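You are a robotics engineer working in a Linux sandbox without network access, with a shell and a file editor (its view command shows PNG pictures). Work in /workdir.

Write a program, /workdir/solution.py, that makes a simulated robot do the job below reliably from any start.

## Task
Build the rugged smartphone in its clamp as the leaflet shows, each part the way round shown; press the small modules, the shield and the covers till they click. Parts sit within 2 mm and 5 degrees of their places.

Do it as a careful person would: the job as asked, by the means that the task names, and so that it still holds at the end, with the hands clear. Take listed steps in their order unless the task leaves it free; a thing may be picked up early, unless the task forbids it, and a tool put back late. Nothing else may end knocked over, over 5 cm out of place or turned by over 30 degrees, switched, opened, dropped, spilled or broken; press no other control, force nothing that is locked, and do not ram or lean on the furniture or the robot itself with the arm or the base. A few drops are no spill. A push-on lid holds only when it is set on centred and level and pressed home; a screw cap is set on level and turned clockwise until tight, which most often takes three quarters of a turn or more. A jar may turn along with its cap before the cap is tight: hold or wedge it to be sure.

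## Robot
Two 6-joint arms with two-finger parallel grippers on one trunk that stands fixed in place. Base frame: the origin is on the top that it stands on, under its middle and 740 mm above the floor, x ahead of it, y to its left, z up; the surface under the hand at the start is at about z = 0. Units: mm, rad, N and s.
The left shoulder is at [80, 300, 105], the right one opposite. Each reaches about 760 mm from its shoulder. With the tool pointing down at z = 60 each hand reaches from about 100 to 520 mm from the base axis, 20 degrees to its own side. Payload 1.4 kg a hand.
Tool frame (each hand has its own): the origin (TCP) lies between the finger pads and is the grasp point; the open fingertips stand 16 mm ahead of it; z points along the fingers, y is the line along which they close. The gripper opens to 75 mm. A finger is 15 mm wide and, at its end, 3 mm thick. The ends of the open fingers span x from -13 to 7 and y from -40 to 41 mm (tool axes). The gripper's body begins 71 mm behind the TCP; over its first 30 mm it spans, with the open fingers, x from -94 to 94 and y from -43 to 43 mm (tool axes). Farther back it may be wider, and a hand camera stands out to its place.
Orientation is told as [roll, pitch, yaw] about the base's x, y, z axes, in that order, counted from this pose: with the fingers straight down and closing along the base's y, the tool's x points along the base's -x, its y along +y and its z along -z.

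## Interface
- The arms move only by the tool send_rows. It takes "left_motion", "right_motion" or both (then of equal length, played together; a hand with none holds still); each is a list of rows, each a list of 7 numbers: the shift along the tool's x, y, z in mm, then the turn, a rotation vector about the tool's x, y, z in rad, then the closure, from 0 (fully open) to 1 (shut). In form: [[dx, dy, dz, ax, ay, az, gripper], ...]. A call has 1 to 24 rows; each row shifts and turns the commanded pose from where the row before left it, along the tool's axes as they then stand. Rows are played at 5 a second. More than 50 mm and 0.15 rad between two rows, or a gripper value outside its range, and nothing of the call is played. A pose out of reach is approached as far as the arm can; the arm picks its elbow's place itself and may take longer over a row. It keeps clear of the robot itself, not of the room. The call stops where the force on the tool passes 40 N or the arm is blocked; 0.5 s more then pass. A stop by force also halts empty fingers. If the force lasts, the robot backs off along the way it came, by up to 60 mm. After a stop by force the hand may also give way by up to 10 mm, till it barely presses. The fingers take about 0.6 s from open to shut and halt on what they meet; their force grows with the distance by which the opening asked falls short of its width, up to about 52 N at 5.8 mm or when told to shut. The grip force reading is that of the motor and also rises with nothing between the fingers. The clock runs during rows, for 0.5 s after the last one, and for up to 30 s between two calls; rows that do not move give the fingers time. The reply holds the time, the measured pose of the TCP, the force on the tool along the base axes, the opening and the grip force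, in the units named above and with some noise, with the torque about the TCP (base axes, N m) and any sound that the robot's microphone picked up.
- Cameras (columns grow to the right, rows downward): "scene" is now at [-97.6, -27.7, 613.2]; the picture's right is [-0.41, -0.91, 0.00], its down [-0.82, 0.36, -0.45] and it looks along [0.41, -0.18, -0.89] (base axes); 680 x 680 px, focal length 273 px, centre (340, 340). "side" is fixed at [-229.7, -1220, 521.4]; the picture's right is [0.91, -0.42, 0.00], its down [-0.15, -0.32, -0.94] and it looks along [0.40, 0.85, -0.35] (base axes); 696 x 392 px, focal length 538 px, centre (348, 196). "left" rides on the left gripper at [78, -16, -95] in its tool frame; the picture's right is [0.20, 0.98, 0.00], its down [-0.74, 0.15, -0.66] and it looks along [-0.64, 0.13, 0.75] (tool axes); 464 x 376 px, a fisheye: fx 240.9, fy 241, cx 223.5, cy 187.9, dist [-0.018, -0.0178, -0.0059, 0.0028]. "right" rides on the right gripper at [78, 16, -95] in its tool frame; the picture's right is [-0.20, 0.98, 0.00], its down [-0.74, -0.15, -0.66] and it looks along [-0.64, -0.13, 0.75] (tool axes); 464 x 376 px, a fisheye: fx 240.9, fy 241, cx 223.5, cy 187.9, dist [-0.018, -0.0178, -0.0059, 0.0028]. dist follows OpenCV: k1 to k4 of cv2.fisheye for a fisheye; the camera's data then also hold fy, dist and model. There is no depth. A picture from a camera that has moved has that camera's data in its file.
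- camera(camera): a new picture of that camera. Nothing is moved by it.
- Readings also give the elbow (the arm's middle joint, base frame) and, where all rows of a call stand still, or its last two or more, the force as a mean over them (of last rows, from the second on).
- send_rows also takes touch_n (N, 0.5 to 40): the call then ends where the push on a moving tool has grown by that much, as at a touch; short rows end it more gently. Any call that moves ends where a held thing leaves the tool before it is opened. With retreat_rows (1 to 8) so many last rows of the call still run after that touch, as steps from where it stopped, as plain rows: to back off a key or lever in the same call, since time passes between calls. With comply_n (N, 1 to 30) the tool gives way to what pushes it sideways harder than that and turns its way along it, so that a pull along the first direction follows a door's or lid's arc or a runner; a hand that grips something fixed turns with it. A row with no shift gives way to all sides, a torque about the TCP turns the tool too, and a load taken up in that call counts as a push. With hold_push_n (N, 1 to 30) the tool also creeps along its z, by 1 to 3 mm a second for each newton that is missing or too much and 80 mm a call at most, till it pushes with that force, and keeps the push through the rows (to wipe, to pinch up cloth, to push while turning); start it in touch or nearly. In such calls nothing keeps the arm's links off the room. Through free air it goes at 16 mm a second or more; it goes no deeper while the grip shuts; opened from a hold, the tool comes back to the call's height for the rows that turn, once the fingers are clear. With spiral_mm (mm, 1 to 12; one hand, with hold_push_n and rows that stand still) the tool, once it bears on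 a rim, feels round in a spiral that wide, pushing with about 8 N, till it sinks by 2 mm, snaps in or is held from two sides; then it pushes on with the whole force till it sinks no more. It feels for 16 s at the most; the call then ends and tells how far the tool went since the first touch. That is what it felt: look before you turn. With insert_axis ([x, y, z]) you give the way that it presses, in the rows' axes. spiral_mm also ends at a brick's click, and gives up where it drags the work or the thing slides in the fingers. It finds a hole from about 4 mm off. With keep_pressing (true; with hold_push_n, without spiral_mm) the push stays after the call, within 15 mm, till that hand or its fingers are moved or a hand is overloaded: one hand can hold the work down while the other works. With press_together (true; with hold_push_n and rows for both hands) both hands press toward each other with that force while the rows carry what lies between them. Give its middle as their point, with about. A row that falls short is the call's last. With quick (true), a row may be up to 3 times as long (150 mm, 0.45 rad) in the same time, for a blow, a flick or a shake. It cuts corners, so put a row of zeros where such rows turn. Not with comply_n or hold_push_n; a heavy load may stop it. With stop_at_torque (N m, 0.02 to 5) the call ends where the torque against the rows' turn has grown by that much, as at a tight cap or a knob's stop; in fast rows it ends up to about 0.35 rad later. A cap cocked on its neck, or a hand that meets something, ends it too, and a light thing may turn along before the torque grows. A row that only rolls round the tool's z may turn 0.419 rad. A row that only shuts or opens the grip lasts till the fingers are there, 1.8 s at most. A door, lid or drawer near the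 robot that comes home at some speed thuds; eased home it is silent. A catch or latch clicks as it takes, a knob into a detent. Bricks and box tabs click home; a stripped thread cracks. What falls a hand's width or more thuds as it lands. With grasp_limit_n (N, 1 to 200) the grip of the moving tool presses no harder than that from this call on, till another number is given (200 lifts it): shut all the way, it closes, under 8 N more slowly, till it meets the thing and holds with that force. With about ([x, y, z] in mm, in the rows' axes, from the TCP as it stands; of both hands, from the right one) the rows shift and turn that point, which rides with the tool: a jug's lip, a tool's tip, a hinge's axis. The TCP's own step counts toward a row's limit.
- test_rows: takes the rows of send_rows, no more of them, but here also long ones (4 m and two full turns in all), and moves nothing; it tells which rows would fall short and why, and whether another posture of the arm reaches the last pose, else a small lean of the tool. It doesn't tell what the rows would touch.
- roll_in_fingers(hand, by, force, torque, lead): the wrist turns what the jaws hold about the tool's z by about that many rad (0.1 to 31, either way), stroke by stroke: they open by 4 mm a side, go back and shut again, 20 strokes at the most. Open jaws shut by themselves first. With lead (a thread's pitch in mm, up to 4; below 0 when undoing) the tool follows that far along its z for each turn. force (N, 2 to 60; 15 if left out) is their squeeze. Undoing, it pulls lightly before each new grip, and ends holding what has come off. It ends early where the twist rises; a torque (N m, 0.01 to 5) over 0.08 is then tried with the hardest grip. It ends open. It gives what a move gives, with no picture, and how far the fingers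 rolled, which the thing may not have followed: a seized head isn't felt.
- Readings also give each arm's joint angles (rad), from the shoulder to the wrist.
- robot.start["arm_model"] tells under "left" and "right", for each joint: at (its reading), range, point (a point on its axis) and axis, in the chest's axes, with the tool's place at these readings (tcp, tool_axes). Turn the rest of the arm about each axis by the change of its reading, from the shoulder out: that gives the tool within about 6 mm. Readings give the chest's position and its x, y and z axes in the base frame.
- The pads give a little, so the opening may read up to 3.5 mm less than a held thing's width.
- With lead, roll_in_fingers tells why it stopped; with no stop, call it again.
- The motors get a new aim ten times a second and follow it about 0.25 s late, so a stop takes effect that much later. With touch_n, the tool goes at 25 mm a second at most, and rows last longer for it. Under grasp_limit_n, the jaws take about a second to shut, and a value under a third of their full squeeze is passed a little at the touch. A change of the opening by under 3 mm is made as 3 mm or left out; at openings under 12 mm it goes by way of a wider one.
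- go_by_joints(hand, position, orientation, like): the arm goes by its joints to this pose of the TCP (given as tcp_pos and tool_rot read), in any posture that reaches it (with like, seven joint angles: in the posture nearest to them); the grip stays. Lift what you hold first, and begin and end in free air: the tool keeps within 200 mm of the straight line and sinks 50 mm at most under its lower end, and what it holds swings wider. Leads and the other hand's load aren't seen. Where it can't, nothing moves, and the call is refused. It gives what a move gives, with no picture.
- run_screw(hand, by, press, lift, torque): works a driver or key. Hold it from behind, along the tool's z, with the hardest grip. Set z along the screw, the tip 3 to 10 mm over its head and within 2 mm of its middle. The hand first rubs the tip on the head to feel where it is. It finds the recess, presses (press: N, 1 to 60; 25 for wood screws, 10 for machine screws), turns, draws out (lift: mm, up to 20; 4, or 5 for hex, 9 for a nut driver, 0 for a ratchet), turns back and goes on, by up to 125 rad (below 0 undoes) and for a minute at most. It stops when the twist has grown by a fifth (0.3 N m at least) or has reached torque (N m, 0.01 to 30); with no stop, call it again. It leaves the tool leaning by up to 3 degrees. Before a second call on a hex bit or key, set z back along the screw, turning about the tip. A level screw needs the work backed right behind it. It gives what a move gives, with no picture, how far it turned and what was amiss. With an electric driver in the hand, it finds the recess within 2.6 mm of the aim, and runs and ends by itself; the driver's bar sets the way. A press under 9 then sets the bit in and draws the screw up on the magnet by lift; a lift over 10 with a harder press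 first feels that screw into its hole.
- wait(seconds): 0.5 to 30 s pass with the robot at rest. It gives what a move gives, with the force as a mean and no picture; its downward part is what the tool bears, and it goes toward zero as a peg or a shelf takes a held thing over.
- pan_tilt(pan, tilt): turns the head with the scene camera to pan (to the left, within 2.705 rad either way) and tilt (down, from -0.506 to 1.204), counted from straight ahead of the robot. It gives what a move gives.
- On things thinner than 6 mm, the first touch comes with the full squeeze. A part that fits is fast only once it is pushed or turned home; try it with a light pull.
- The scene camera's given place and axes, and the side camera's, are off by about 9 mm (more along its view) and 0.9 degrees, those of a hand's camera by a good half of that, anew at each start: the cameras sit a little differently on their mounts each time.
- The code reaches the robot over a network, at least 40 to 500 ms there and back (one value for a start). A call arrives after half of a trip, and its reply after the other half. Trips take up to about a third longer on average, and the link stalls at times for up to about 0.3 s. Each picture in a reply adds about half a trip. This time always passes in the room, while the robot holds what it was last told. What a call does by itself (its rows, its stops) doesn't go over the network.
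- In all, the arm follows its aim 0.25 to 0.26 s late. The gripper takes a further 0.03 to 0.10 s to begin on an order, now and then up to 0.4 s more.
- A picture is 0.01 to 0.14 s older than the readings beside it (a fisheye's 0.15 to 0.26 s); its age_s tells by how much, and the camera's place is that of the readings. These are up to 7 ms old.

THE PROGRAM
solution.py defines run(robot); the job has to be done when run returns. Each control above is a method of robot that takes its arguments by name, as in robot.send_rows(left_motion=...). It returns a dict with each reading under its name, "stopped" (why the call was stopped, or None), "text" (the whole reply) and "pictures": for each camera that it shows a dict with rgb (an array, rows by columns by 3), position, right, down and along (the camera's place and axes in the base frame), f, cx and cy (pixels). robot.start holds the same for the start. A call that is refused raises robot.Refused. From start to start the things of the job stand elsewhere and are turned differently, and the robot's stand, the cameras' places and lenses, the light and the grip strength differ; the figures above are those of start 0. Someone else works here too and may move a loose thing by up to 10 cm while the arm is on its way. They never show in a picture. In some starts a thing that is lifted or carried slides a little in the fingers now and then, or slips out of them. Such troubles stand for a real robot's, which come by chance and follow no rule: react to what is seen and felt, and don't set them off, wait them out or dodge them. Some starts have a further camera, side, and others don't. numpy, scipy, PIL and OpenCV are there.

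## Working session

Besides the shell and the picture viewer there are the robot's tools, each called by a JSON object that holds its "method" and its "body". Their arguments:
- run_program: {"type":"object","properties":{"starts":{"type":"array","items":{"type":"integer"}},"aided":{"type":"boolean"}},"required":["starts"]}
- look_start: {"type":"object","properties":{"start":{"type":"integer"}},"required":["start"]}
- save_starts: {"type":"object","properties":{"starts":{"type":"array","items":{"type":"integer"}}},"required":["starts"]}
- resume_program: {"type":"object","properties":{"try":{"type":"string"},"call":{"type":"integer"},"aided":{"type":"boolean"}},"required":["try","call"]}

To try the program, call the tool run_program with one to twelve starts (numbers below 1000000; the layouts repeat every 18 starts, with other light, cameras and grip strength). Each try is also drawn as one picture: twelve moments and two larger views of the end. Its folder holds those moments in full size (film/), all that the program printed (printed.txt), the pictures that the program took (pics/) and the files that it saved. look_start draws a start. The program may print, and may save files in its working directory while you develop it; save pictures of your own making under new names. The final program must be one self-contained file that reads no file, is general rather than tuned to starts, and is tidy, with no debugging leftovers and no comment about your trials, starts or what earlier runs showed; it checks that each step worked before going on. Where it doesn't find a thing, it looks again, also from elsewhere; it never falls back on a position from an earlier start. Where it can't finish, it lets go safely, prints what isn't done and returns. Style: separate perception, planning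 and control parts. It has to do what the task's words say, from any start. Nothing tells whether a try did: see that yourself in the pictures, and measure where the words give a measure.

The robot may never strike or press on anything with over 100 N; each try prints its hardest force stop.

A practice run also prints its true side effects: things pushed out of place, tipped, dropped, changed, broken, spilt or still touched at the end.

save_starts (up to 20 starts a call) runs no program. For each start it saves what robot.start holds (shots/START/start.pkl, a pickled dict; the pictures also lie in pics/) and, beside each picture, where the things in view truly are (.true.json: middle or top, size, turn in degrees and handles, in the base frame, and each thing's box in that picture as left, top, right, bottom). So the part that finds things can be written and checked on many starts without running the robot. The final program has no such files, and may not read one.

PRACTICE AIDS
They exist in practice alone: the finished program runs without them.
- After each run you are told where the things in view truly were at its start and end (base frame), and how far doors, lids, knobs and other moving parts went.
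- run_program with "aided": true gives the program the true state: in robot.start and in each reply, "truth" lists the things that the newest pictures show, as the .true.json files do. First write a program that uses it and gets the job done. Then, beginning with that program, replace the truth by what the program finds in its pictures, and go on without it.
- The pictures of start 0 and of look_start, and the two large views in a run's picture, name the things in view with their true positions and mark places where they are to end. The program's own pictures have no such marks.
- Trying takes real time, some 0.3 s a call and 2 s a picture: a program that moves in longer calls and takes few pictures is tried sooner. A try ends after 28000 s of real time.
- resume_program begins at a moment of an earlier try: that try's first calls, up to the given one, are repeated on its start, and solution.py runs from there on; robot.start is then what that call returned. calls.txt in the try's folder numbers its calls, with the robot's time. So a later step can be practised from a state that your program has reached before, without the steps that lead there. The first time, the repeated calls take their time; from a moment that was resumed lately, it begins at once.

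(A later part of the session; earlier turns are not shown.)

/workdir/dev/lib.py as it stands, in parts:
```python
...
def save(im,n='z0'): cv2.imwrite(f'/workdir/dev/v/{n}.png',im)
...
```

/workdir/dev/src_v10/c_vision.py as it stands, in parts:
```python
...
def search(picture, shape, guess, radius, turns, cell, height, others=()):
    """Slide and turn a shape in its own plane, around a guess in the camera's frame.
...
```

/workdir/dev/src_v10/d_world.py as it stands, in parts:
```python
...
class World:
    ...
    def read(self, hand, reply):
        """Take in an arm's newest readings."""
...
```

View /workdir/pics/m1.png

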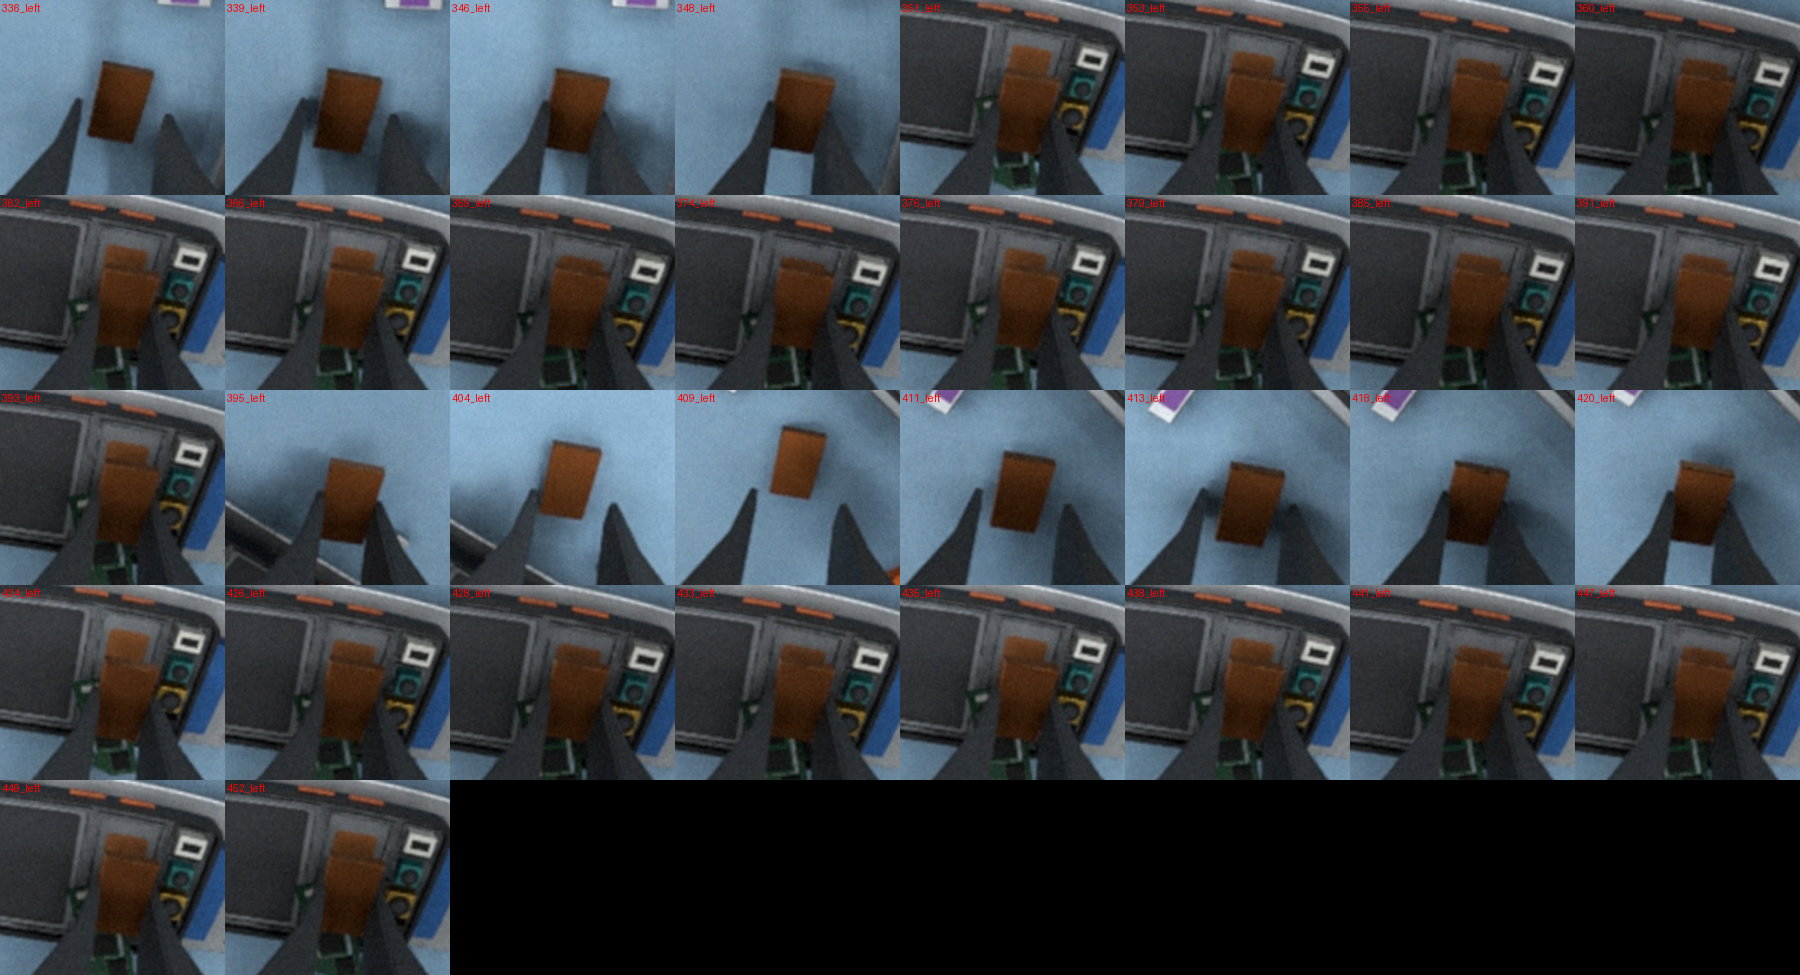

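View /workdir/pics/m2.png

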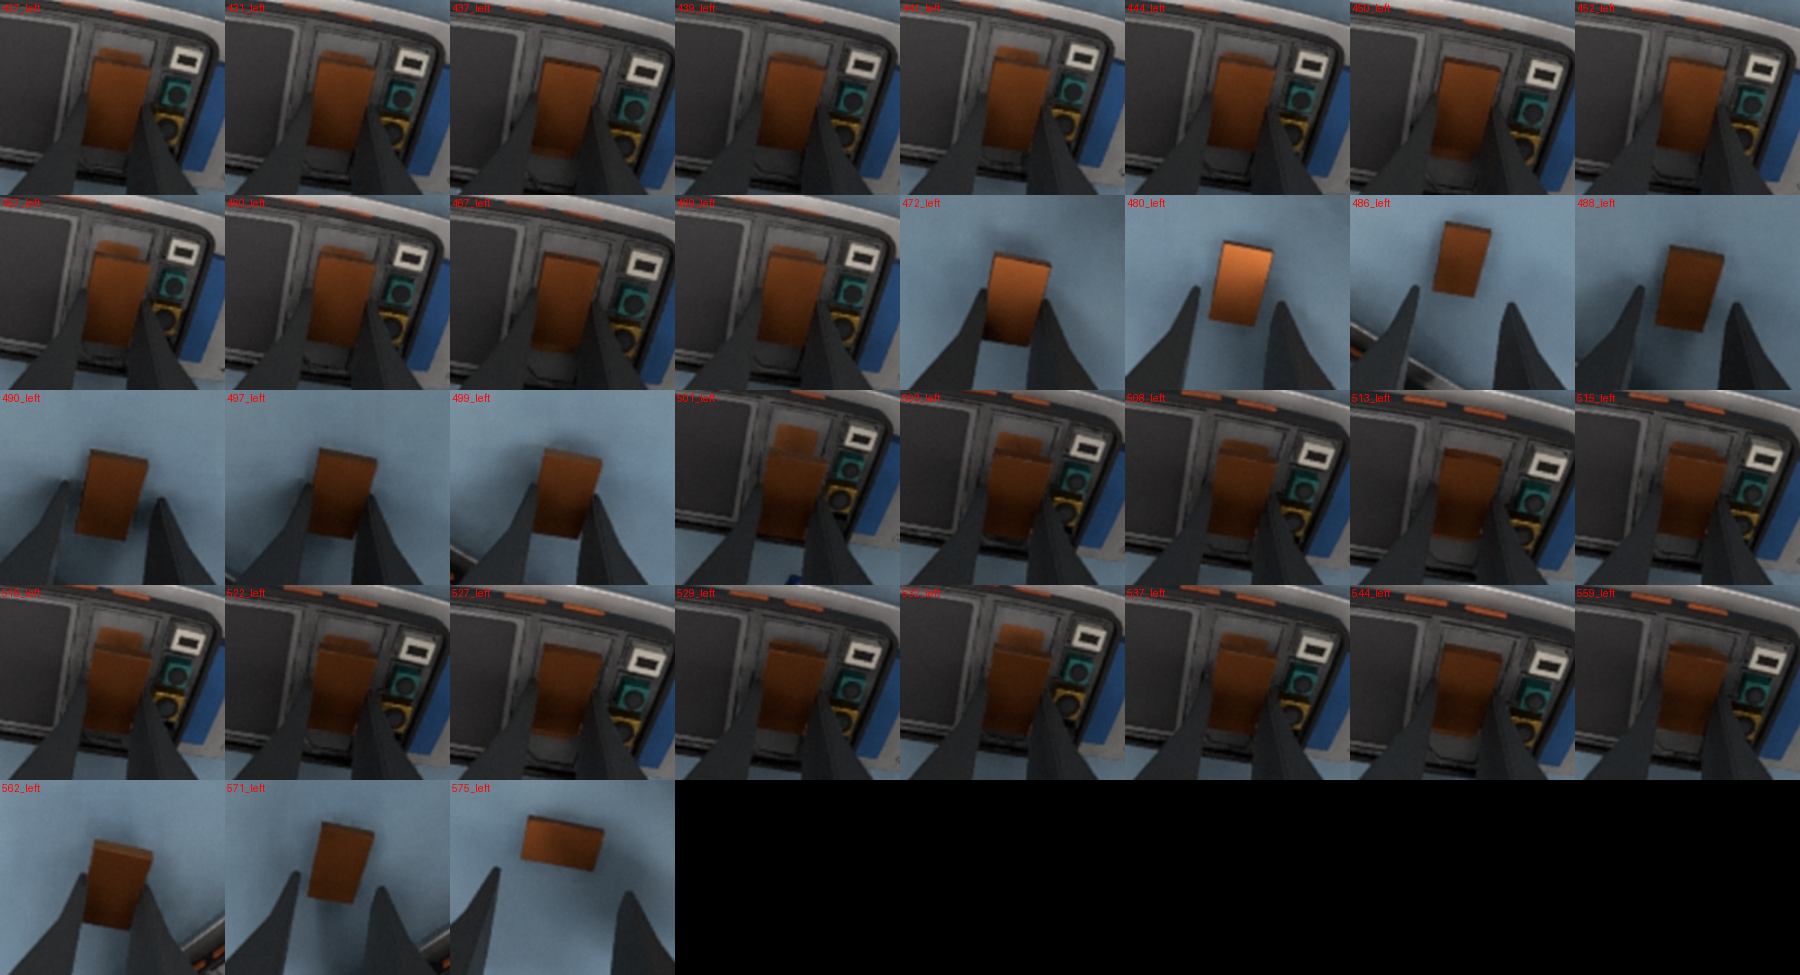

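```bash
cd /workdir && python - <<'E'
import glob
from PIL import Image,ImageDraw
n=lambda f:int(f.split('/')[-1].split('_')[0])
fs=[]
for run,a,b in (('051_start2021',283,334),('051_start2019',285,356)):
    fs+=[f for f in sorted(glob.glob(f'/workdir/runs/{run}/pics/*_[lr]*.png'),key=n) if a<=n(f)<=b]
print(len(fs))
W=Image.new('RGB',(7*250,((len(fs)+6)//7)*210))
for i,f in enumerate(fs):
    im=Image.open(f).convert('RGB').crop((100,50,350,260))
    ImageDraw.Draw(im).text((2,2),f.split('start')[1][:4]+' '+f.split('/')[-1][:-4],fill='red'); W.paste(im,((i%7)*250,(i//7)*210))
W.save('/workdir/pics/m1.png')
E
cat src/f_sight.py
```

```text
31
# ======================================================================================
# Perception: taking pictures, and measuring the things in them
# ======================================================================================


def on_table(shift, turn):
    """The spread of a thing that lies flat on the table."""
    return np.array([shift, shift, 0.05, 1e-4, 1e-4, turn])


class Sight:
    """Takes pictures and tells the world what they show."""

    def __init__(self, robot, world):
        self.robot, self.world, self.finger_shapes, self.scenery = robot, world, {}, []

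    def take(self, camera):
        return Picture(self.robot.camera(camera=camera)["pictures"][camera], camera)

    def shape(self, name):
        if name not in HANDS:
            return SHAPES[name]
        gap = round(self.world.gaps[name], 1)
        if gap not in self.finger_shapes:
            self.finger_shapes[gap] = Shape(finger_solids(gap), outline_only=True)
        return self.finger_shapes[gap]

    def in_front(self, picture, name, placement=None, slack=0.0, on_top=False):
        """The other things, in the camera's frame, that may show beside or before this one.

        What a hollow part goes over is only its backdrop; so is everything for a part that lies on top."""
        world, camera = self.world, inverse(self.world.camera(picture)[0])
        placement = camera @ world.where(name) if placement is None else placement
        radius = np.linalg.norm(self.shape(name).corners, axis=1).max() + slack
        covering, bodies = name in PARTS and PARTS[name].hollow and world.holder[name], []
        for other in world.things() + [picture.camera] * (picture.camera in HANDS):
            place = camera @ world.where(other)
            reach = radius / np.linalg.norm(placement[:3, 3]) + (
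                np.linalg.norm(self.shape(other).corners, axis=1).max() / np.linalg.norm(place[:3, 3]))
            if other != name and np.linalg.norm(unit(place[:3, 3]) - unit(placement[:3, 3])) < reach:
                beneath = other in SHAPES and (on_top or covering and not (other in PARTS and PARTS[other].lid))
                bodies.append((BACKDROPS[other] if beneath else self.shape(other), place))
        return bodies

    def _noise(self, picture, name, placement):
        """The errors that remain in a fit because a shape is not quite like the real thing.

        On the phone, whose edges get mixed up with a part's own, the part's distance and lean are less sure."""
        eye = inverse(placement)[:3, 3]
        distance, size = np.linalg.norm(eye), np.ptp(self.shape(name).corners[:, :2], axis=0).mean()
        blur, vague = 0.12 * distance / picture.focal[0], 0.002
        if name in PARTS and 10 < (self.world.camera(picture)[0] @ placement)[2, 3] < PARTS[name].places[0][2, 3] + 9:
            vague = 0.016 if PARTS[name].lid else 0.005
        noise = np.diag([blur ** 2] * 3 + [(2 * blur / size) ** 2 + vague ** 2] * 2 + [(2 * blur / size) ** 2])
        noise[:3, :3] += np.outer(eye, eye) * ((2.5 * blur / size) ** 2 + vague ** 2)
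        return noise

    def fit(self, picture, name, play=np.zeros(6)):
        """The best fit of a thing near where it is expected; play is the spread by which it may have moved since."""
        expected, covariance = self.world.expect(picture, name)
        covariance = covariance + np.diag(np.square(play))
        guess, spread, shape = expected, covariance, self.shape(name)
        pixel, size = np.linalg.norm(guess[:3, 3]) / picture.focal[0], np.ptp(shape.corners, axis=0)
        radius, turn = 3 * np.sqrt(np.trace(spread[:3, :3])), 3 * np.sqrt(spread[5, 5])
        others = self.in_front(picture, name, guess, radius)
        if name not in HANDS and max(radius, turn * size.max() / 2) > 5 * pixel:
            cell = max(1.2 * pixel, size.max() / 90)
            step = min(2.5 * cell / size.max(), 0.2)
            turns = np.arange(-(turn // step), turn // step + 1) * step
            height = FLOOR if name == "phone" else size[2] - 1
            guess = search(picture, shape, guess, radius + 2 * cell, turns, cell, height, others)[0][1]
            spread = spread + np.diag(np.square([cell, cell, 0, 0, 0, step]))
        spread = spread + np.diag(np.square([0.3, 0.3, 0.3, 0.003, 0.003, 0.003]))
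        if name in HANDS and radius > 8:
            tries = [Fit(picture, shape, shifted(guess, shift), 2 * spread, others, (10, 6, 4, 2, 1.5), 250)
                     for shift in itertools.product((-6, 0, 6), (-6, 0, 6), (-13, 0, 13))]
            guess = max(tries, key=lambda each: each.support).pose
        fit = Fit(picture, shape, guess, 2 * spread, others, (4, 2, 1.5), 900 if name == "phone" else 500)
        for first in (8, 14, 22) if name == "phone" and radius > 10 else ():
            if fit.support < 0.58:
                reaches = [*np.geomspace(first, 4, first // 3), 3, 2, 1.5]
                fit = max(fit, Fit(picture, shape, guess, 2 * spread, others, reaches, 900), key=lambda each: each.support)
        error, covariance = to_twist(inverse(fit.pose) @ expected), covariance + self._noise(picture, name, fit.pose)
        weight = np.linalg.solve(np.eye(6) + fit.information @ covariance, fit.information)
        error -= np.linalg.solve(fit.information + np.linalg.inv(covariance), fit.pull)
        fit.surprise, fit.play, fit.blind = float(error @ weight @ error), play, radius > 10
        return fit

    def accept(self, picture, name, fit):
        if name not in HANDS:
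            self.world.loosen(name, fit.play)
        self.world.update(lambda: self.world.camera(picture), name, fit.pose, fit.information, fit.pull,
                          self._noise(picture, name, fit.pose))

    def measure(self, picture, name, support=0.5, play=np.zeros(6)):
        """Take in a thing's pose from a picture, if it is found where it is expected."""
        fit = self.fit(picture, name, play)
        good = fit.support >= max(support, 0.42 * fit.blind) and fit.surprise <= 40 and fit.count >= 25
        TRACE(name, fit, good)
        if good:
            self.accept(picture, name, fit)
        return good

    def _locate(self, picture):
        """Measure the phone. It is not to be mistaken, so where a clear fit surprises, the arm is to blame."""
        fit = self.fit(picture, "phone")
        clear = fit.support > 0.55 and fit.count > 400
        TRACE("phone", fit, True)
        if clear and fit.surprise > 20:
            self.world.doubt(picture.camera, fit.surprise > 120)
        elif not clear and (fit.blind or fit.support < 0.4 or fit.surprise > 40 or fit.count < 25):
            return False
        self.accept(picture, "phone", fit)
        return True

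    def shows(self, picture, name, within):
        place = self.world.expect(picture, name)[0][:3, 3]
        return np.linalg.norm(place) < within and place[2] > 0 and picture.inside(picture.project(place), 12)

    def likeness(self, picture, name):
        return Likeness(picture, SHAPES[name], self.world.expect(picture, name)[0], self.in_front(picture, name))

    def lay(self, name):
        """Take it that a part which was let go has come to lie flat on the table."""
        place = self.world.where(name)
        self.world.set(name, flat_pose(*place[:2, 3], yaw_of(place)), on_table(2.5, 0.06))

    def _lay(self, picture, name, fit):
        """Start afresh with a part that was found lying on the table."""
        place = self.world.camera(picture)[0] @ fit.pose
        self.world.set(name, flat_pose(*place[:2, 3], yaw_of(place)), on_table(30, 0.3))
        self.accept(picture, name, fit)

    def _track(self, picture, name):
        """Measure a part that nothing should have moved; one that has gone from the table counts as lost."""
        expected = self.likeness(picture, name)
        if expected.shown < 0.5:
            return False
        if self.measure(picture, name, 0.58):
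            return True
        if self.world.holder[name] == "phone" and not PARTS[name].clicks:
            return self.measure(picture, name, 0.65, on_table(1.5, 0.02))
        if self.world.holder[name] is None and expected.shown > 0.9 and expected.filled < 0.35:
            NOTE("lost", name)
            self.world.lost.add(name)
        return False

    def _follow(self, picture, name, anew):
        """Measure a part in the hand or on the phone, which may have slid.

        The camera always sees a held part alike, so its pictures are only taken in when they show a change."""
        world = self.world
        fit = still = self.fit(picture, name)
        TRACE(name, fit, True)
        for play in (world.play(name, 0.7, 0.04), world.play(name, 2.5, 0.2), np.repeat((1.5, 0.12), 3)):
            if fit.support < 0.75 or fit.surprise > 12:
                other = self.fit(picture, name, play)
                TRACE("  wider", other, True)
                if other.support > fit.support + 0.1 or other.support > fit.support - 0.05 and other.surprise < fit.surprise - 12:
                    fit = other
        if fit.support < (0.3 if fit is still else 0.4) or fit.surprise > 40 or fit.count < 25:
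            return False
        if anew or fit is not still or world.holder[name] not in HANDS:
            NOTE("   taken", fit.play, to_twist(inverse(still.pose) @ fit.pose))
            self.accept(picture, name, fit)
        return True

    def _confirm(self, picture, name):
        """Measure a part on the table that was seen a moment ago, though the fingers may hide or shade it."""
        if self.measure(picture, name, 0.38) or self.measure(picture, name, 0.58, on_table(2.5, 0.12)):
            return True
        faint = self.fit(picture, name)
        shaded = faint.surprise <= 40 and (faint.support > 0.22 or self.likeness(picture, name).filled > 0.8)
        return shaded or self._inspect(picture, name)

    def _inspect(self, picture, name):
        """Measure a part on the table anew, whichever way round it lies."""
        part, (guess, spread) = PARTS[name], self.world.expect(picture, name)
        radius = 5 + 3 * np.sqrt(spread[0, 0] + spread[1, 1])
        fits = fits_near(part, picture, guess, radius, self.in_front(picture, name, guess, radius))
        fit = fits[0]
        NOTE("inspect", name, [(each.score, each.support, each.likeness.clean, each.likeness.shown) for each in fits], apart(fit.pose, guess))
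        stayed = np.all(np.less(apart(fit.pose, guess), (4, 0.2)))
        if fit.score < 0.12 or fit.support < (0.35 if stayed else 0.5) or fit.likeness.clean < (0.5 if part.lid else 0.75):
            return False
        if not stayed or not self.measure(picture, name, 0.58):
            self._lay(picture, name, fit)
        return True

    def _recover(self, picture, name):
        """Find a part near where it was last, though it may have come to lie at a slant on other things."""
        world, camera, fits = self.world, self.world.camera(picture)[0], []
        for height, lean in itertools.product((5, FLOOR + 1, FLOOR + 9), ((0, 0), (0.35, 0), (-0.35, 0), (0, 0.35), (0, -0.35))):
            guess = inverse(camera) @ pose((*world.where(name)[:2, 3], height), rotation((*lean, 0)))
            fits += fits_near(PARTS[name], picture, guess, 50, *(self.in_front(picture, name, guess, 50, on_top) for on_top in (False, True)))
        fit = max(fits, key=lambda each: each.score * each.likeness.shown)
        NOTE("recover", name, fit.score, fit.support, fit.likeness.shown, to_twist(camera @ fit.pose))
        if fit.score < 0.2 or fit.support < 0.5 or fit.likeness.shown < 0.7:
            return False
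        world.set(name, inverse(world.where("phone")) @ camera @ fit.pose, [8, 8, 8, 0.2, 0.2, 0.2], "phone")
        self.accept(picture, name, fit)
        return True

    def _discover(self, picture, seen):
        """Find parts in the patches on the table that nothing known explains."""
        world, camera = self.world, self.world.camera(picture)[0]
        names = [name for name in world.things() if name in seen or name == "phone" or world.holder[name]] + [picture.camera]
        bodies = [(self.shape(name), inverse(camera) @ world.where(name)) for name in names]
        bodies += [(shape, inverse(camera) @ place) for shape, place in self.scenery]
        for point, width, colour in patches(picture, camera, bodies, 400):
            if point[0] < 0 or cast(bodies, unit(moved(inverse(camera), point[None])))[0].any():
                continue
            found = []
            for name, part in PARTS.items():
                if name not in seen and not world.holder.get(name) and may_be(part, picture, width, colour):
                    fit = fits_near(part, picture, inverse(camera) @ flat_pose(*point[:2]), 0.6 * part.radius, bodies)[0]
                    found.append((fit.score * fit.likeness.clean ** 2, name, fit))
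            score, name, fit = max(found, key=lambda item: item[0], default=(0, None, None))
            if score > (0.25 if name in world.things() else 0.15) and fit.support > 0.58 and (
                    fit.likeness.clean > (0.65 if PARTS[name].lid else 0.86) and fit.likeness.shown > 0.85 and fit.likeness.free > 0.55):
                if name not in world.things() or apart(camera @ fit.pose, world.where(name))[0] > 4:
                    NOTE("found", name, score, (camera @ fit.pose)[:2, 3], name in world.things())
                    self._lay(picture, name, fit)
                seen.add(name)
                bodies.append((SHAPES[name], fit.pose))

    def look(self, hand, focus=None, anew=False):
        """Take a picture with a hand's camera and measure all that it shows; gives the names of those things.

        focus is the part at work; with anew, it is measured afresh."""
        world, picture, seen = self.world, self.take(hand), set()
        NOTE("look", hand, focus)
        if self.shows(picture, "phone", 330) and self._locate(picture):
            seen.add("phone")
        if world.gaps[hand] > 3:
            self.measure(picture, hand, 0.3)
        if focus in world.things():
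            if world.holder[focus]:
                found = self._follow(picture, focus, anew)
            else:
                found = self._inspect(picture, focus) if anew else self._confirm(picture, focus)
            seen |= {focus} if found else set()
        for name in world.things():
            if name in PARTS and name != focus and self.shows(picture, name, 230 if world.holder[name] else 380):
                seen |= {name} if self._track(picture, name) else set()
        if self.scenery:
            self._discover(picture, seen)
        if focus in world.lost and self._recover(picture, focus):
            seen.add(focus)
        self.picture = picture
        return seen
```

View /workdir/pics/m1.png

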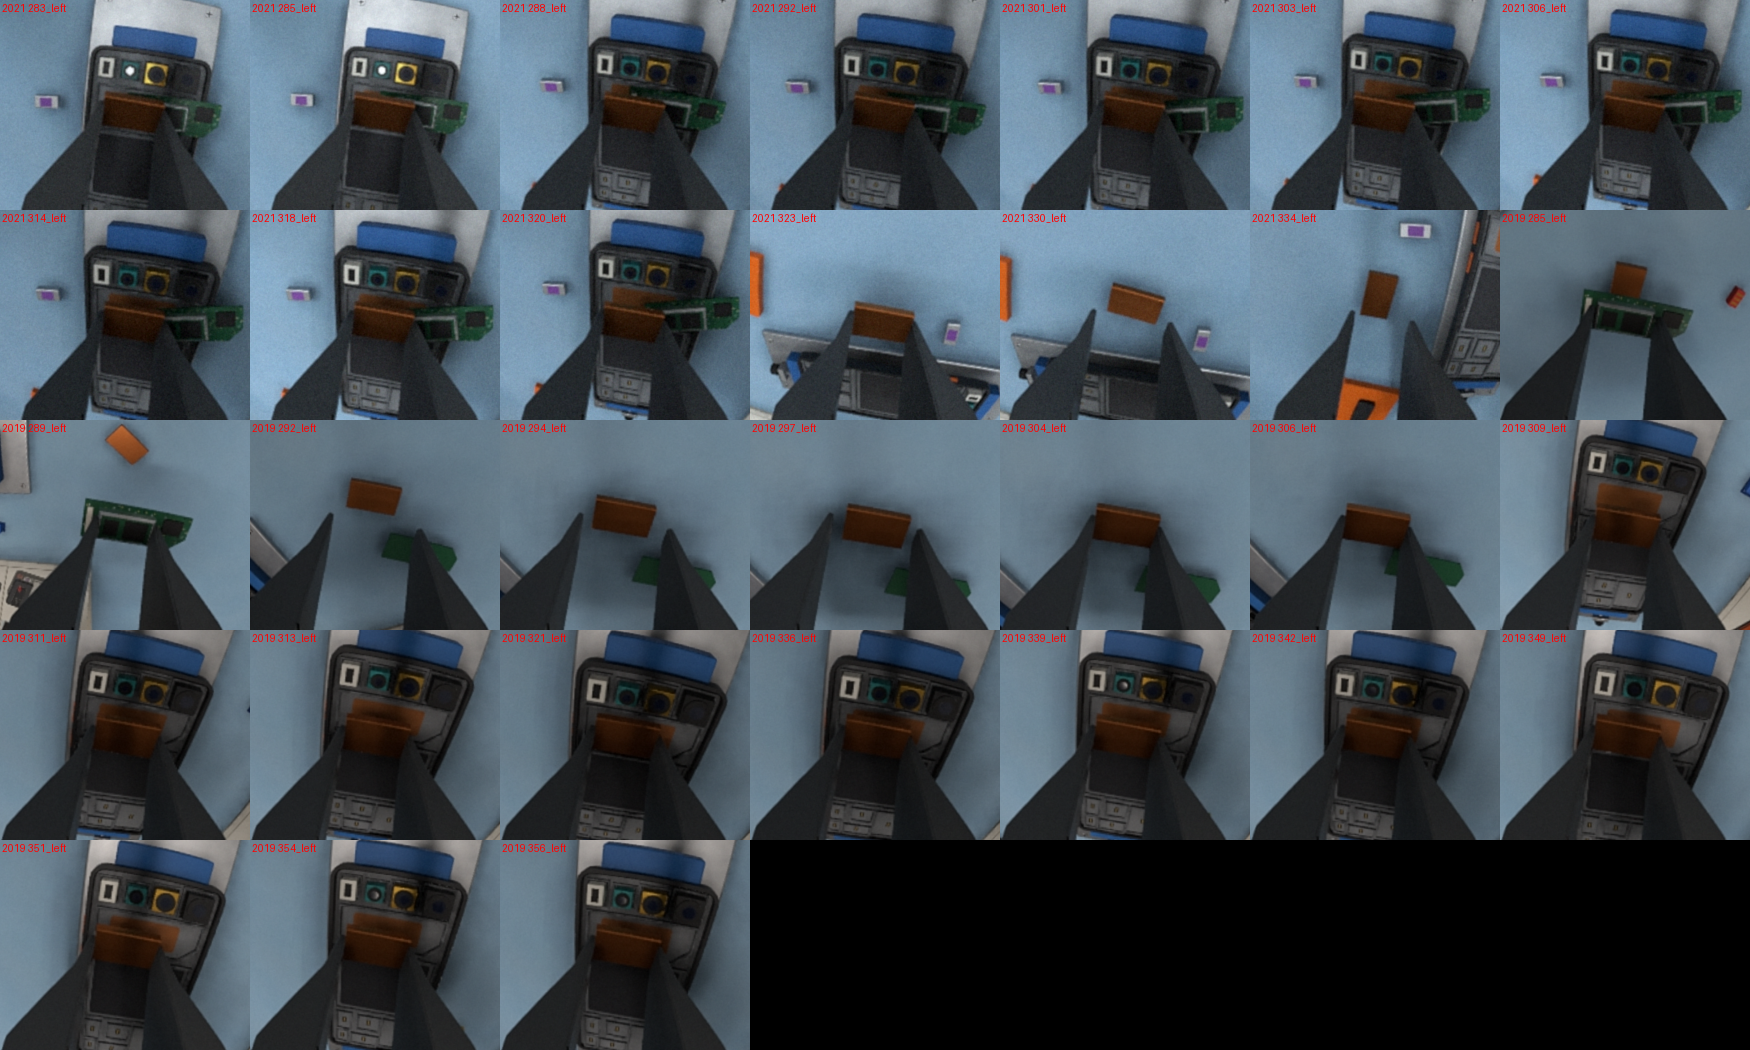

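```bash
cd /workdir && python - <<'E'
import glob
from PIL import Image,ImageDraw
n=lambda f:int(f.split('/')[-1].split('_')[0])
fs=[]
for run,a,b in (('051_start2021',235,273),('051_start2019',253,285)):
    g=[f for f in sorted(glob.glob(f'/workdir/runs/{run}/pics/*_[lr]*.png'),key=n) if a<=n(f)<=b]; print(len(g)); fs+=g
W=Image.new('RGB',(6*300,((len(fs)+5)//6)*220))
for i,f in enumerate(fs):
    im=Image.open(f).convert('RGB').crop((150,100,300,210)).resize((300,220),Image.LANCZOS).point(lambda v:int(255*(v/255)**0.7))
    ImageDraw.Draw(im).text((2,2),f.split('start')[1][:4]+' '+f.split('/')[-1][:-4],fill='red'); W.paste(im,((i%6)*300,(i//6)*220))
W.save('/workdir/pics/m1.png')
E
cat src/d_world.py | sed -n 60,246p
```

```text
13
10
        shoulder = -np.angle(span / (upper + fore * np.exp(-1j * elbow)))
        return self.rest + (swivel, shoulder, elbow, pitch - shoulder - elbow, swing, roll)

    def bend(self, angles):
        """How far the elbow is from straight."""
        return angles[2] - self.rest[2] - np.angle(self.links[1] / self.links[0])

    def margin(self, angles):
        """How far the joints are from the nearest limit."""
        return -1.0 if angles is None else min((angles - self.limits[:, 0]).min(), (self.limits[:, 1] - angles).min())


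class Posture:
    """An arm as its motors read it. direction tells for each joint which way it moved last."""

    def __init__(self, chain, angles, direction):
        self.angles, self.direction = angles, direction
        self.tool, self.points, self.axes = chain.forward(angles)
        centres = np.vstack([(self.points[1:4] + self.points[2:5]) / 2, 0.7 * self.points[5] + 0.3 * self.tool[:3, 3]])
        carried = np.arange(4) >= np.array([0, 0, 1, 2, 3, 3])[:, None]
        levers = np.einsum("jlc,jc->jl", centres - self.points[:, None], np.cross(-UP, self.axes))
        load = (levers * carried) @ LINK_WEIGHTS / 1000
        self.causes = np.stack([np.ones(6), load, direction, np.ones(6)])


# What a joint's true angle has beyond its reading: an offset, a sag for each N m of load, a slack against
# the way it last moved, and a drift that changes from posture to posture. Expected values and their spreads:
JOINT_ERRORS = DEG * np.array([[0, 0, 0, 0, 0, 0], [0, 0.04, 0.1, 0.45, 0.85, 0.4],
                               [-0.1, -0.045, 0, 0, -0.04, -0.05], [0, 0, 0, 0, 0, 0]])
JOINT_SPREADS = DEG * np.array([[1.5, 1.2, 1.2, 2, 2, 2.5], [0, 0.03, 0.08, 0.3, 0.4, 0.3],
                                [0.03, 0.02, 0.02, 0.02, 0.02, 0.03], [0.07, 0.07, 0.05, 0.1, 0.18, 0.12]])
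DRIFT_RANGE = 0.6
SLACK = np.maximum(np.abs(JOINT_ERRORS[2]), 0.04 * DEG)


class World:
    """A Kalman filter over the arms' errors, the cameras' mounts and the poses of all things.

    A frame is a pose in the base frame together with its twist's derivatives by the filter's states.
    A thing's holder is the hand or the phone that it moves with, or None for the table."""

    def __init__(self, start):
        self.values, self.slots, self.holder, self.covariance = {}, {}, {}, np.zeros((0, 0))
        self.chains = {hand: Chain(start, hand) for hand in HANDS}
        self.postures, self.gaps, self.lost, self.seated, self.leaflet = {}, {}, set(), set(), None
        self.barred, self.heard = [], collections.Counter()
        for hand in HANDS:
            self.read(hand, start)
            mount = inverse(read_pose(start, hand)) @ Picture(start["pictures"][hand]).pose
            self.set((hand, "joints"), JOINT_ERRORS.copy(), JOINT_SPREADS.ravel())
            self.set((hand, "stand"), np.eye(4), [0.7, 0.7, 0.7, 0.001, 0.001, 0.001])
            self.set((hand, "mount"), mount, [3.5, 3.5, 7, 0.01, 0.01, 0.01])
        self.set(("scene", "mount"), np.eye(4), [7, 7, 12, 0.015, 0.015, 0.015])

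    def set(self, key, value, spread, holder=None):
        """Give a state a new value, and forget what was known of it."""
        if key not in self.slots:
            self.slots[key] = slice(len(self.covariance), len(self.covariance) + len(spread))
            self.covariance = np.pad(self.covariance, (0, len(spread)))
        self.values[key], self.holder[key] = value, holder
        self.lost.discard(key)
        self.forget(key, spread)

    def forget(self, key, spread):
        """Drop what was known of a state in the directions for which a spread is given."""
        index = self.slots[key].start + np.flatnonzero(spread)
        self.covariance[index] = self.covariance[:, index] = 0
        self.loosen(key, spread)

    def loosen(self, key, spread):
        self.covariance[self.slots[key], self.slots[key]] += np.diag(np.square(spread))

    def doubt(self, hand, wholly=False):
        """Trust less what is known of an arm's drift, which a push or a jolt changes, or of all its errors."""
        self.loosen((hand, "joints"), (JOINT_SPREADS * np.array([0.5 * wholly] * 3 + [0.7])[:, None]).ravel())

    def play(self, name, shift, turn):
        """A spread in the directions in which a thing can move: fingers let it slide along their pads and swing between them."""
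        closing = np.abs(self.values[name][1, :3]) > 0.7
        return np.repeat((shift, turn), 3) * (np.r_[~closing, closing] if self.holder[name] in HANDS else 1)

    def read(self, hand, reply):
        """Take in an arm's newest readings."""
        chain, before = self.chains[hand], self.postures.get(hand)
        angles, direction = chain.solve(read_pose(reply, hand)), np.zeros(6)
        self.gaps[hand] = reply[hand + "_finger_gap"]
        if angles is None:
            angles = np.array(reply[hand + "_joint angles"])[JOINTS]
        if before:
            step = angles - before.angles
            direction = np.clip(before.direction + step / SLACK, -1, 1)
            kept = np.ones(24)
            kept[18:] = np.exp(-(np.abs(step) + 0.3 * np.abs(step).max()) / DRIFT_RANGE)
            slot = self.slots[hand, "joints"]
            self.values[hand, "joints"] *= kept.reshape(4, 6)
            self.covariance[slot] *= kept[:, None]
            self.covariance[:, slot] *= kept
            self.loosen((hand, "joints"), JOINT_SPREADS.ravel() * np.sqrt(1 - kept ** 2))
        self.postures[hand] = Posture(chain, angles, direction)

    def _fixed(self, matrix):
        return matrix, np.zeros((6, len(self.covariance)))

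    def _extended(self, frame, key):
        result, derivatives = frame[0] @ self.values[key], frame[1].copy()
        derivatives[:, self.slots[key]] += adjoint(result)
        return result, derivatives

    def tool(self, hand):
        posture = self.postures[hand]
        motion, derivatives = self._extended(self._fixed(np.eye(4)), (hand, "stand"))
        errors, twists = (self.values[hand, "joints"] * posture.causes).sum(0), []
        for axis, point, error in zip(posture.axes, posture.points, errors):
            direction = motion[:3, :3] @ axis
            twists.append(np.r_[np.cross(moved(motion, point), direction), direction])
            motion = motion @ screw(axis, point, error)
        derivatives[:, self.slots[hand, "joints"]] = np.tile(np.transpose(twists), 4) * posture.causes.ravel()
        return motion @ posture.tool, derivatives

    def camera(self, picture):
        carrier = self.tool(picture.camera) if picture.camera in HANDS else self._fixed(picture.pose)
        return self._extended(carrier, (picture.camera, "mount"))

    def thing(self, name):
        if name in HANDS:
            return self.tool(name)
        return self._fixed(np.eye(4)) if name is None else self._extended(self.thing(self.holder[name]), name)

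    def things(self):
        return [key for key in self.values if isinstance(key, str) and key not in self.lost]

    def where(self, name):
        return self.thing(name)[0]

    def seen_from(self, frame, name):
        """A thing's pose in a frame, and the derivatives of its own twist."""
        place, derivatives = self.thing(name)
        return inverse(frame[0]) @ place, adjoint(inverse(place)) @ (derivatives - frame[1])

    def expect(self, picture, name):
        """A thing's pose in a picture's camera frame, and its covariance."""
        placement, derivatives = self.seen_from(self.camera(picture), name)
        return placement, derivatives @ self.covariance @ derivatives.T

    def hand_over(self, name, holder):
        self.values[name], derivatives = self.seen_from(self.thing(holder), name)
        change = np.eye(len(self.covariance))
        change[self.slots[name]] = derivatives
        self.covariance, self.holder[name] = change @ self.covariance @ change.T, holder

    def update(self, frame_of, name, found, information, pull, noise):
        """Take in the normal equations for a thing's twist from the pose found in a frame.

        noise is the covariance of the errors that those equations leave out."""
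        damping = np.linalg.inv(np.eye(6) + information @ noise)
        information, pull, taken = damping @ information, damping @ pull, np.zeros(len(self.covariance))
        for _ in range(2):
            placement, derivatives = self.seen_from(frame_of(), name)
            shared = self.covariance @ derivatives.T
            gain = shared @ np.linalg.inv(np.eye(6) + information @ derivatives @ shared)
            step = gain @ (pull - information @ (to_twist(inverse(found) @ placement) - derivatives @ taken)) - taken
            for key, slot in self.slots.items():
                if key[1] == "joints":
                    self.values[key] = self.values[key] + step[slot].reshape(4, 6)
                else:
                    self.values[key] = self.values[key] @ from_twist(step[slot])
            taken += step
        self.covariance -= gain @ information @ shared.T
        self.covariance = (self.covariance + self.covariance.T) / 2

    def touch(self, name, point, height, spread):
        """Take in the height of a point of a hand or a thing."""
        place = self.where(name)
        up = place[2, :3]
        row = np.r_[up, np.cross(point, up)] / spread
        self.update(lambda: self._fixed(np.eye(4)), name, place, np.outer(row, row),
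                    row * (height - moved(place, point)[2]) / spread, np.zeros((6, 6)))

    def errors(self, hand, angles):
        """What the joints would truly have beyond their readings at these angles."""
        posture = Posture(self.chains[hand], angles, np.zeros(6))
        return (self.values[hand, "joints"] * posture.causes)[:2].sum(0)

    def angles_for(self, hand, target):
        """The angles that the motors would read with the tool truly at the target; None if it is too far."""
        angles = self.chains[hand].solve(inverse(self.values[hand, "stand"]) @ target)
        return None if angles is None else angles - self.errors(hand, angles)
```

View /workdir/pics/m1.png

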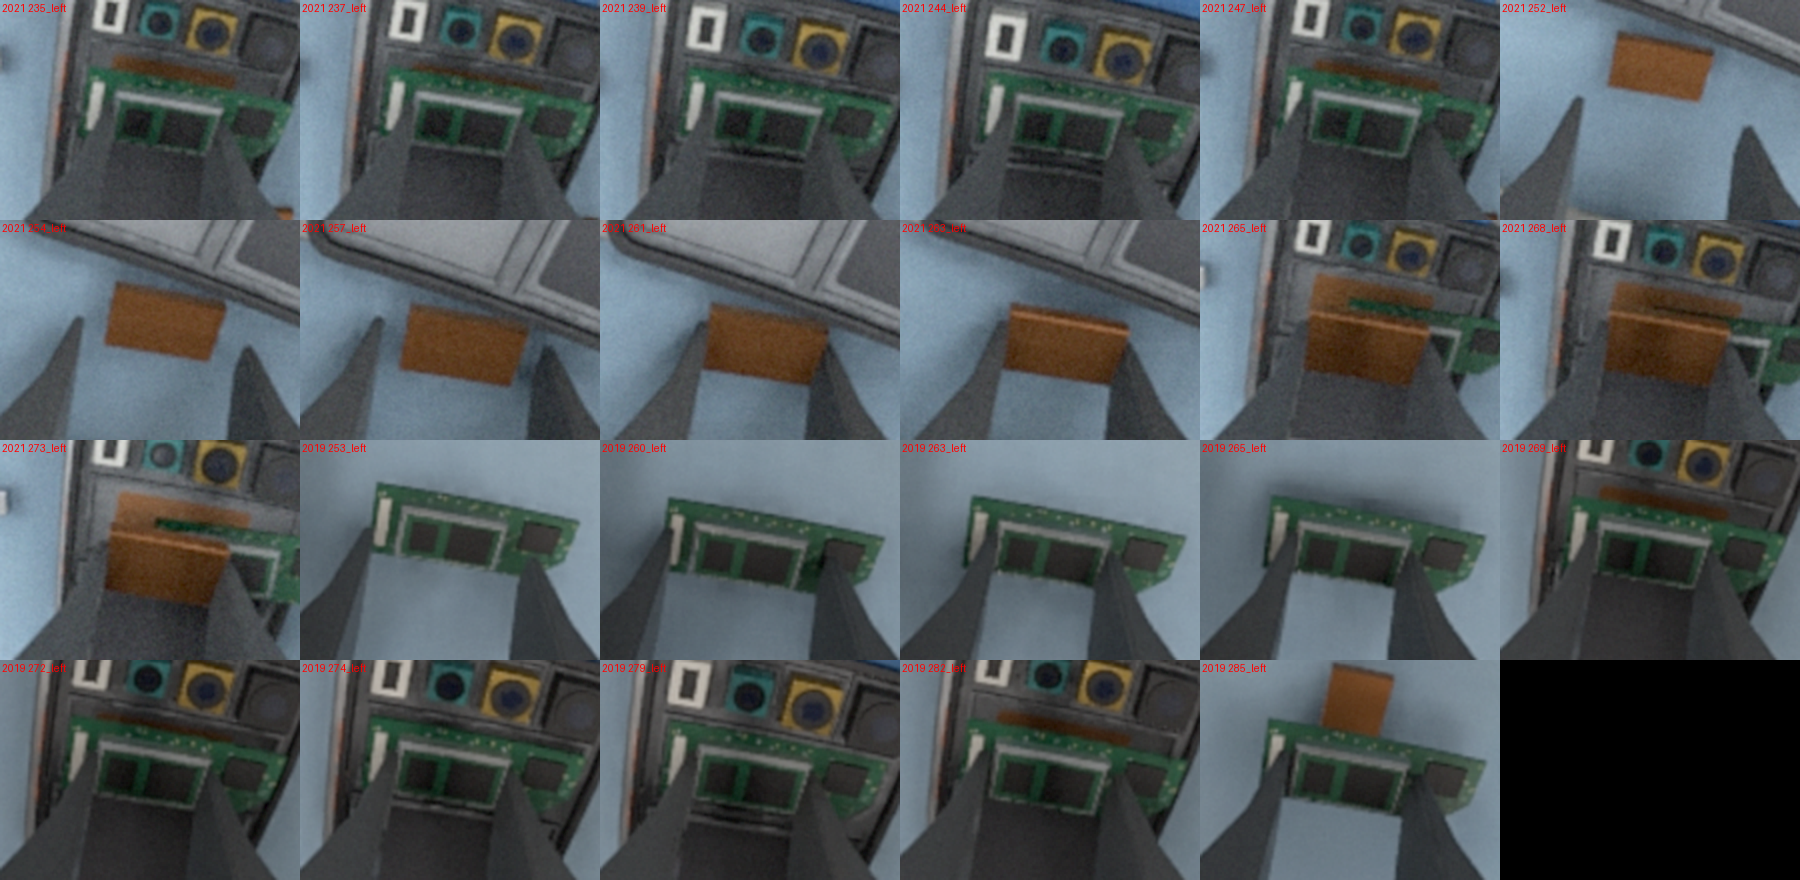

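```bash
cd /workdir && sed -n '/^class Likeness/,/^def patches/p' src/c_vision.py src/e_find.py | head -70; python - <<'E'
import glob,re
for part in ('green main board','silver battery'):
  print('==',part); out=[]
  for f in sorted(glob.glob('/workdir/runs/0[2345]*/log.txt')):
    if int(f.split('/')[3][:3])<22: continue
    L=open(f).read().split('\n'); mv=None; gz=None
    for i,l in enumerate(L):
        if l.startswith('MOVE'): mv=l
        if l.startswith('grip '+part): gz=re.findall(r'\[(.*?)\]',l)[0].split()[2]
        if l.startswith('final') and mv and part in mv:
            j=i
            while not L[j].startswith('look'): j-=1
            fit=[re.search(r'sup (\S+) n (\d+) sur (\S+)',m).groups() for m in L[j:i] if m.startswith('    fit '+part)]
            gaps=[re.search(r'gap (\S+)',m).group(1) for m in L[j-12:j] if ' gap ' in m][-3:-1]
            taken=any('taken' in m for m in L[j:i])
            out.append('%s/%s %s z%s g%s s%s/%s%s'%(f.split('/')[3][:3],f.split('start')[1].split('/')[0],re.search(r'\(\w+ (\w)',mv).group(1),gz,gaps[-1][:4] if gaps else '',fit[0][0] if fit else '-',fit[0][2] if fit else '','' if taken else ' MISSED'))
  print(' | '.join(out))
E
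```

```text
class Likeness:
    """How a shape at a pose compares with a picture; each figure goes up to 1.

    shown: the share of it that nothing hides. filled: the share of that which isn't bare table. colours: how
    well its colours agree. free: the share of its outline with no known thing behind it; clean: of that, bare table."""

    def __init__(self, picture, shape, placement, others):
        corners = picture.project(moved(placement, shape.corners))
        low, high = corners.min(0), corners.max(0)
        cell, border = np.clip((high - low).mean() / 50, 0.5, 3), 3.5 + 0.04 * (high - low).mean()
        pixels = grid(*np.minimum((high - low) / 2 + border, 250), cell, 0)[..., :2] + (low + high) / 2
        rays, inside = picture.rays(pixels), picture.inside(pixels)
        labels, colours = cast([(shape, placement)] + list(others), rays)
        whole, own = cast([(shape, placement)], rays)[0] > 0, (labels > 0) & (labels <= len(shape.planes)) & inside
        self.shown, self.filled, self.colours, self.free, self.clean = own.sum() / max(whole.sum(), 1), 1.0, 0.0, 0.0, 0.0
        if own.sum() < 12:
            return
        apart = ndimage.distance_transform_edt(~whole) * cell
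        rim = (apart > 1.8) & (apart <= border)
        open_rim = rim & inside & (labels == 0)
        foreign = cv2.remap(picture.foreign, np.float32(pixels), None, cv2.INTER_LINEAR) > 0.25
        model = cv2.GaussianBlur(picture.paint(colours)[labels], (0, 0), np.hypot(0.9, 0.7) / cell)
        error = (log_colours(cv2.GaussianBlur(picture.sample(pixels), (0, 0), 0.7 / cell)) - log_colours(model))[own]
        gloss = np.clip(np.median(error[:, 0]), -0.6, 0.7)
        tolerance = 0.22 + 0.25 * np.linalg.norm(log_colours(model)[own][:, 1:], axis=1)
        misfit = ((error[:, 0] - gloss) / 0.35) ** 2 + ((gloss + 0.15) / 0.9) ** 2 + (error[:, 1:] ** 2).sum(1) / tolerance ** 2
        self.colours, self.filled = np.exp(-0.5 * misfit).mean(), foreign[own].mean()
        self.free, self.clean = open_rim.sum() / rim.sum(), (open_rim & ~foreign).sum() / max(open_rim.sum(), 1)


def may_be(part, picture, width, colour):
    """Whether a patch has roughly the width and the colour of a part."""
    expected = log_colours(picture.paint(MEAN_COLOURS[part.name]))
    difference = log_colours(colour) - expected
    return (0.5 < width / (part.size[:2].min() + 0.3 * part.size[2]) < 1.4 and -1.2 < difference[0] < 1.4
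            and np.hypot(*difference[1:]) < 0.45 + 0.4 * np.hypot(*expected[1:]))


def fits_near(part, picture, guess, radius, others, backdrop=None):
    """Fits of a part at any turn near a guess, each with its likeness; the best first.

    With the other things given once more as a backdrop, the part's distance and lean are left open too."""
    shape, period, eye = SHAPES[part.name], 2 * np.pi / part.turns, inverse(guess)[:3, 3]
    cell = max(0.8 * np.linalg.norm(eye) / picture.focal[0], part.radius / 20)
    count = int(period / min(1.8 * cell / part.radius, 0.26)) + 1
    turns = wrapped(np.arange(count) * period / count, period)
    best, fits = search(picture, shape, guess, radius + 3 * cell, turns, cell, part.size[2] / 2, others)[0][1], []
    lean, depth, reaches = (0.15, 0.04, (6, 4, 3, 2, 1.5)) if backdrop else (0.01, 0, (4, 2, 1.5))
    for turn in (0, np.pi) if part.turns == 1 else (0,):
        start, spread = best @ flat_pose(0, 0, turn), np.diag(np.square([2 * cell, 2 * cell, 1.2, lean, lean, 0.15]))
        spread[:3, :3] += np.outer(*[depth * inverse(start)[:3, 3]] * 2)
        fit = Fit(picture, shape, start, spread, backdrop or others, reaches, 300)
        fit.likeness = Likeness(picture, shape, fit.pose, backdrop or others)
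        fit.score = fit.support * fit.likeness.colours * np.sqrt(fit.likeness.filled)
        fits.append(fit)
    return sorted(fits, key=lambda each: -each.score)
== green main board
029/54 x z0.44 g22.9 s0.73/0.5 | 029/55 y z1.01 g38.9 s0.70/1.0 | 029/56 x z-0.89 g23.9 s0.70/0.7 | 029/57 y z-0.32 g38.9 s0.73/0.7 | 029/58 y z-0.81 g38.9 s0.67/1.6 | 029/59 y z-0.74 g38.0 s0.64/1.2 | 031/23 x z-1.06 g22.1 s0.72/1.5 | 032/62 x z0.15 g23.0 s0.74/0.4 | 032/63 y z-0.49 g34.5 s0.63/0.6 | 032/64 y z0.62 g38.9 s0.70/0.2 | 032/65 x z0.44 g24.0 s0.68/1.9 | 032/66 x z-0.44 g24.0 s0.69/0.2 | 032/67 x z0.36 g23.8 s0.73/2.6 | 032/68 y z0.13 g38.8 s0.67/1.6 | 032/69 x z-0.72 g23.8 s0.71/1.7 | 032/70 x z-0.53 g25.0 s0.73/0.3 | 032/71 x z-0.09 g23.8 s0.69/0.4 | 035/1017 y z-0.47 g38.9 s0.68/1.1 | 049/1003 x z0.71 g23.8 s0.72/2.3 | 049/1017 y z-0.28 g38.9 s0.67/3.6 | 050/1017 y z-0.05 g34.2 s0.68/0.3 | 050/29 x z1.41 g25.0 s0.72/1.0 | 050/56 x z-0.04 g23.9 s0.71/1.8
== silver battery
028/29 x z0.45 g62.4 s0.81/0.5 | 028/45 x z-0.6 g62.4 s0.78/0.3 | 028/51 y z0.2 g67.5 s0.74/0.1 | 028/53 y z-0.41 g67.5 s0.74/0.3 | 029/54 x z0.95 g59.2 s0.67/0.9 | 029/55 y z-0.16 g67.5 s0.72/0.7 | 029/56 x z0.29 g58.5 s0.77/0.7 | 029/57 x z0.37 g59.7 s0.78/0.3 | 029/58 x z0.4 g58.5 s0.79/1.5 | 029/59 x z0.17 g59.5 s0.79/1.2 | 031/23 x z0.41 g58.5 s0.78/0.5 | 032/62 x z0.29 g59.5 s0.75/0.6 | 032/63 y z0.19 g67.5 s0.78/2.2 | 032/64 x z0.11 g59.4 s0.68/1.1 | 032/65 x z0.34 g58.6 s0.73/0.2 | 032/66 y z1.24 g66.3 s0.81/1.0 | 032/67 y z0.03 g69.4 s0.73/0.3 | 032/68 x z0.66 g59.6 s0.79/1.1 | 032/69 y z-0.77 g67.6 s0.74/2.5 | 032/70 x z0.92 g58.6 s0.74/0.2 | 032/71 y z0.05 g66.5 s0.73/0.4 | 035/1017 x z0.96 g60.5 s0.73/0.6 | 049/1003 y z0.35 g67.3 s0.71/1.9 | 050/1017 x z0.6 g59.4 s0.72/0.1 | 050/29 x z0.12 g59.6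 s0.78/0.3 | 050/56 x z0.06 g59.5 s0.77/0.3
```

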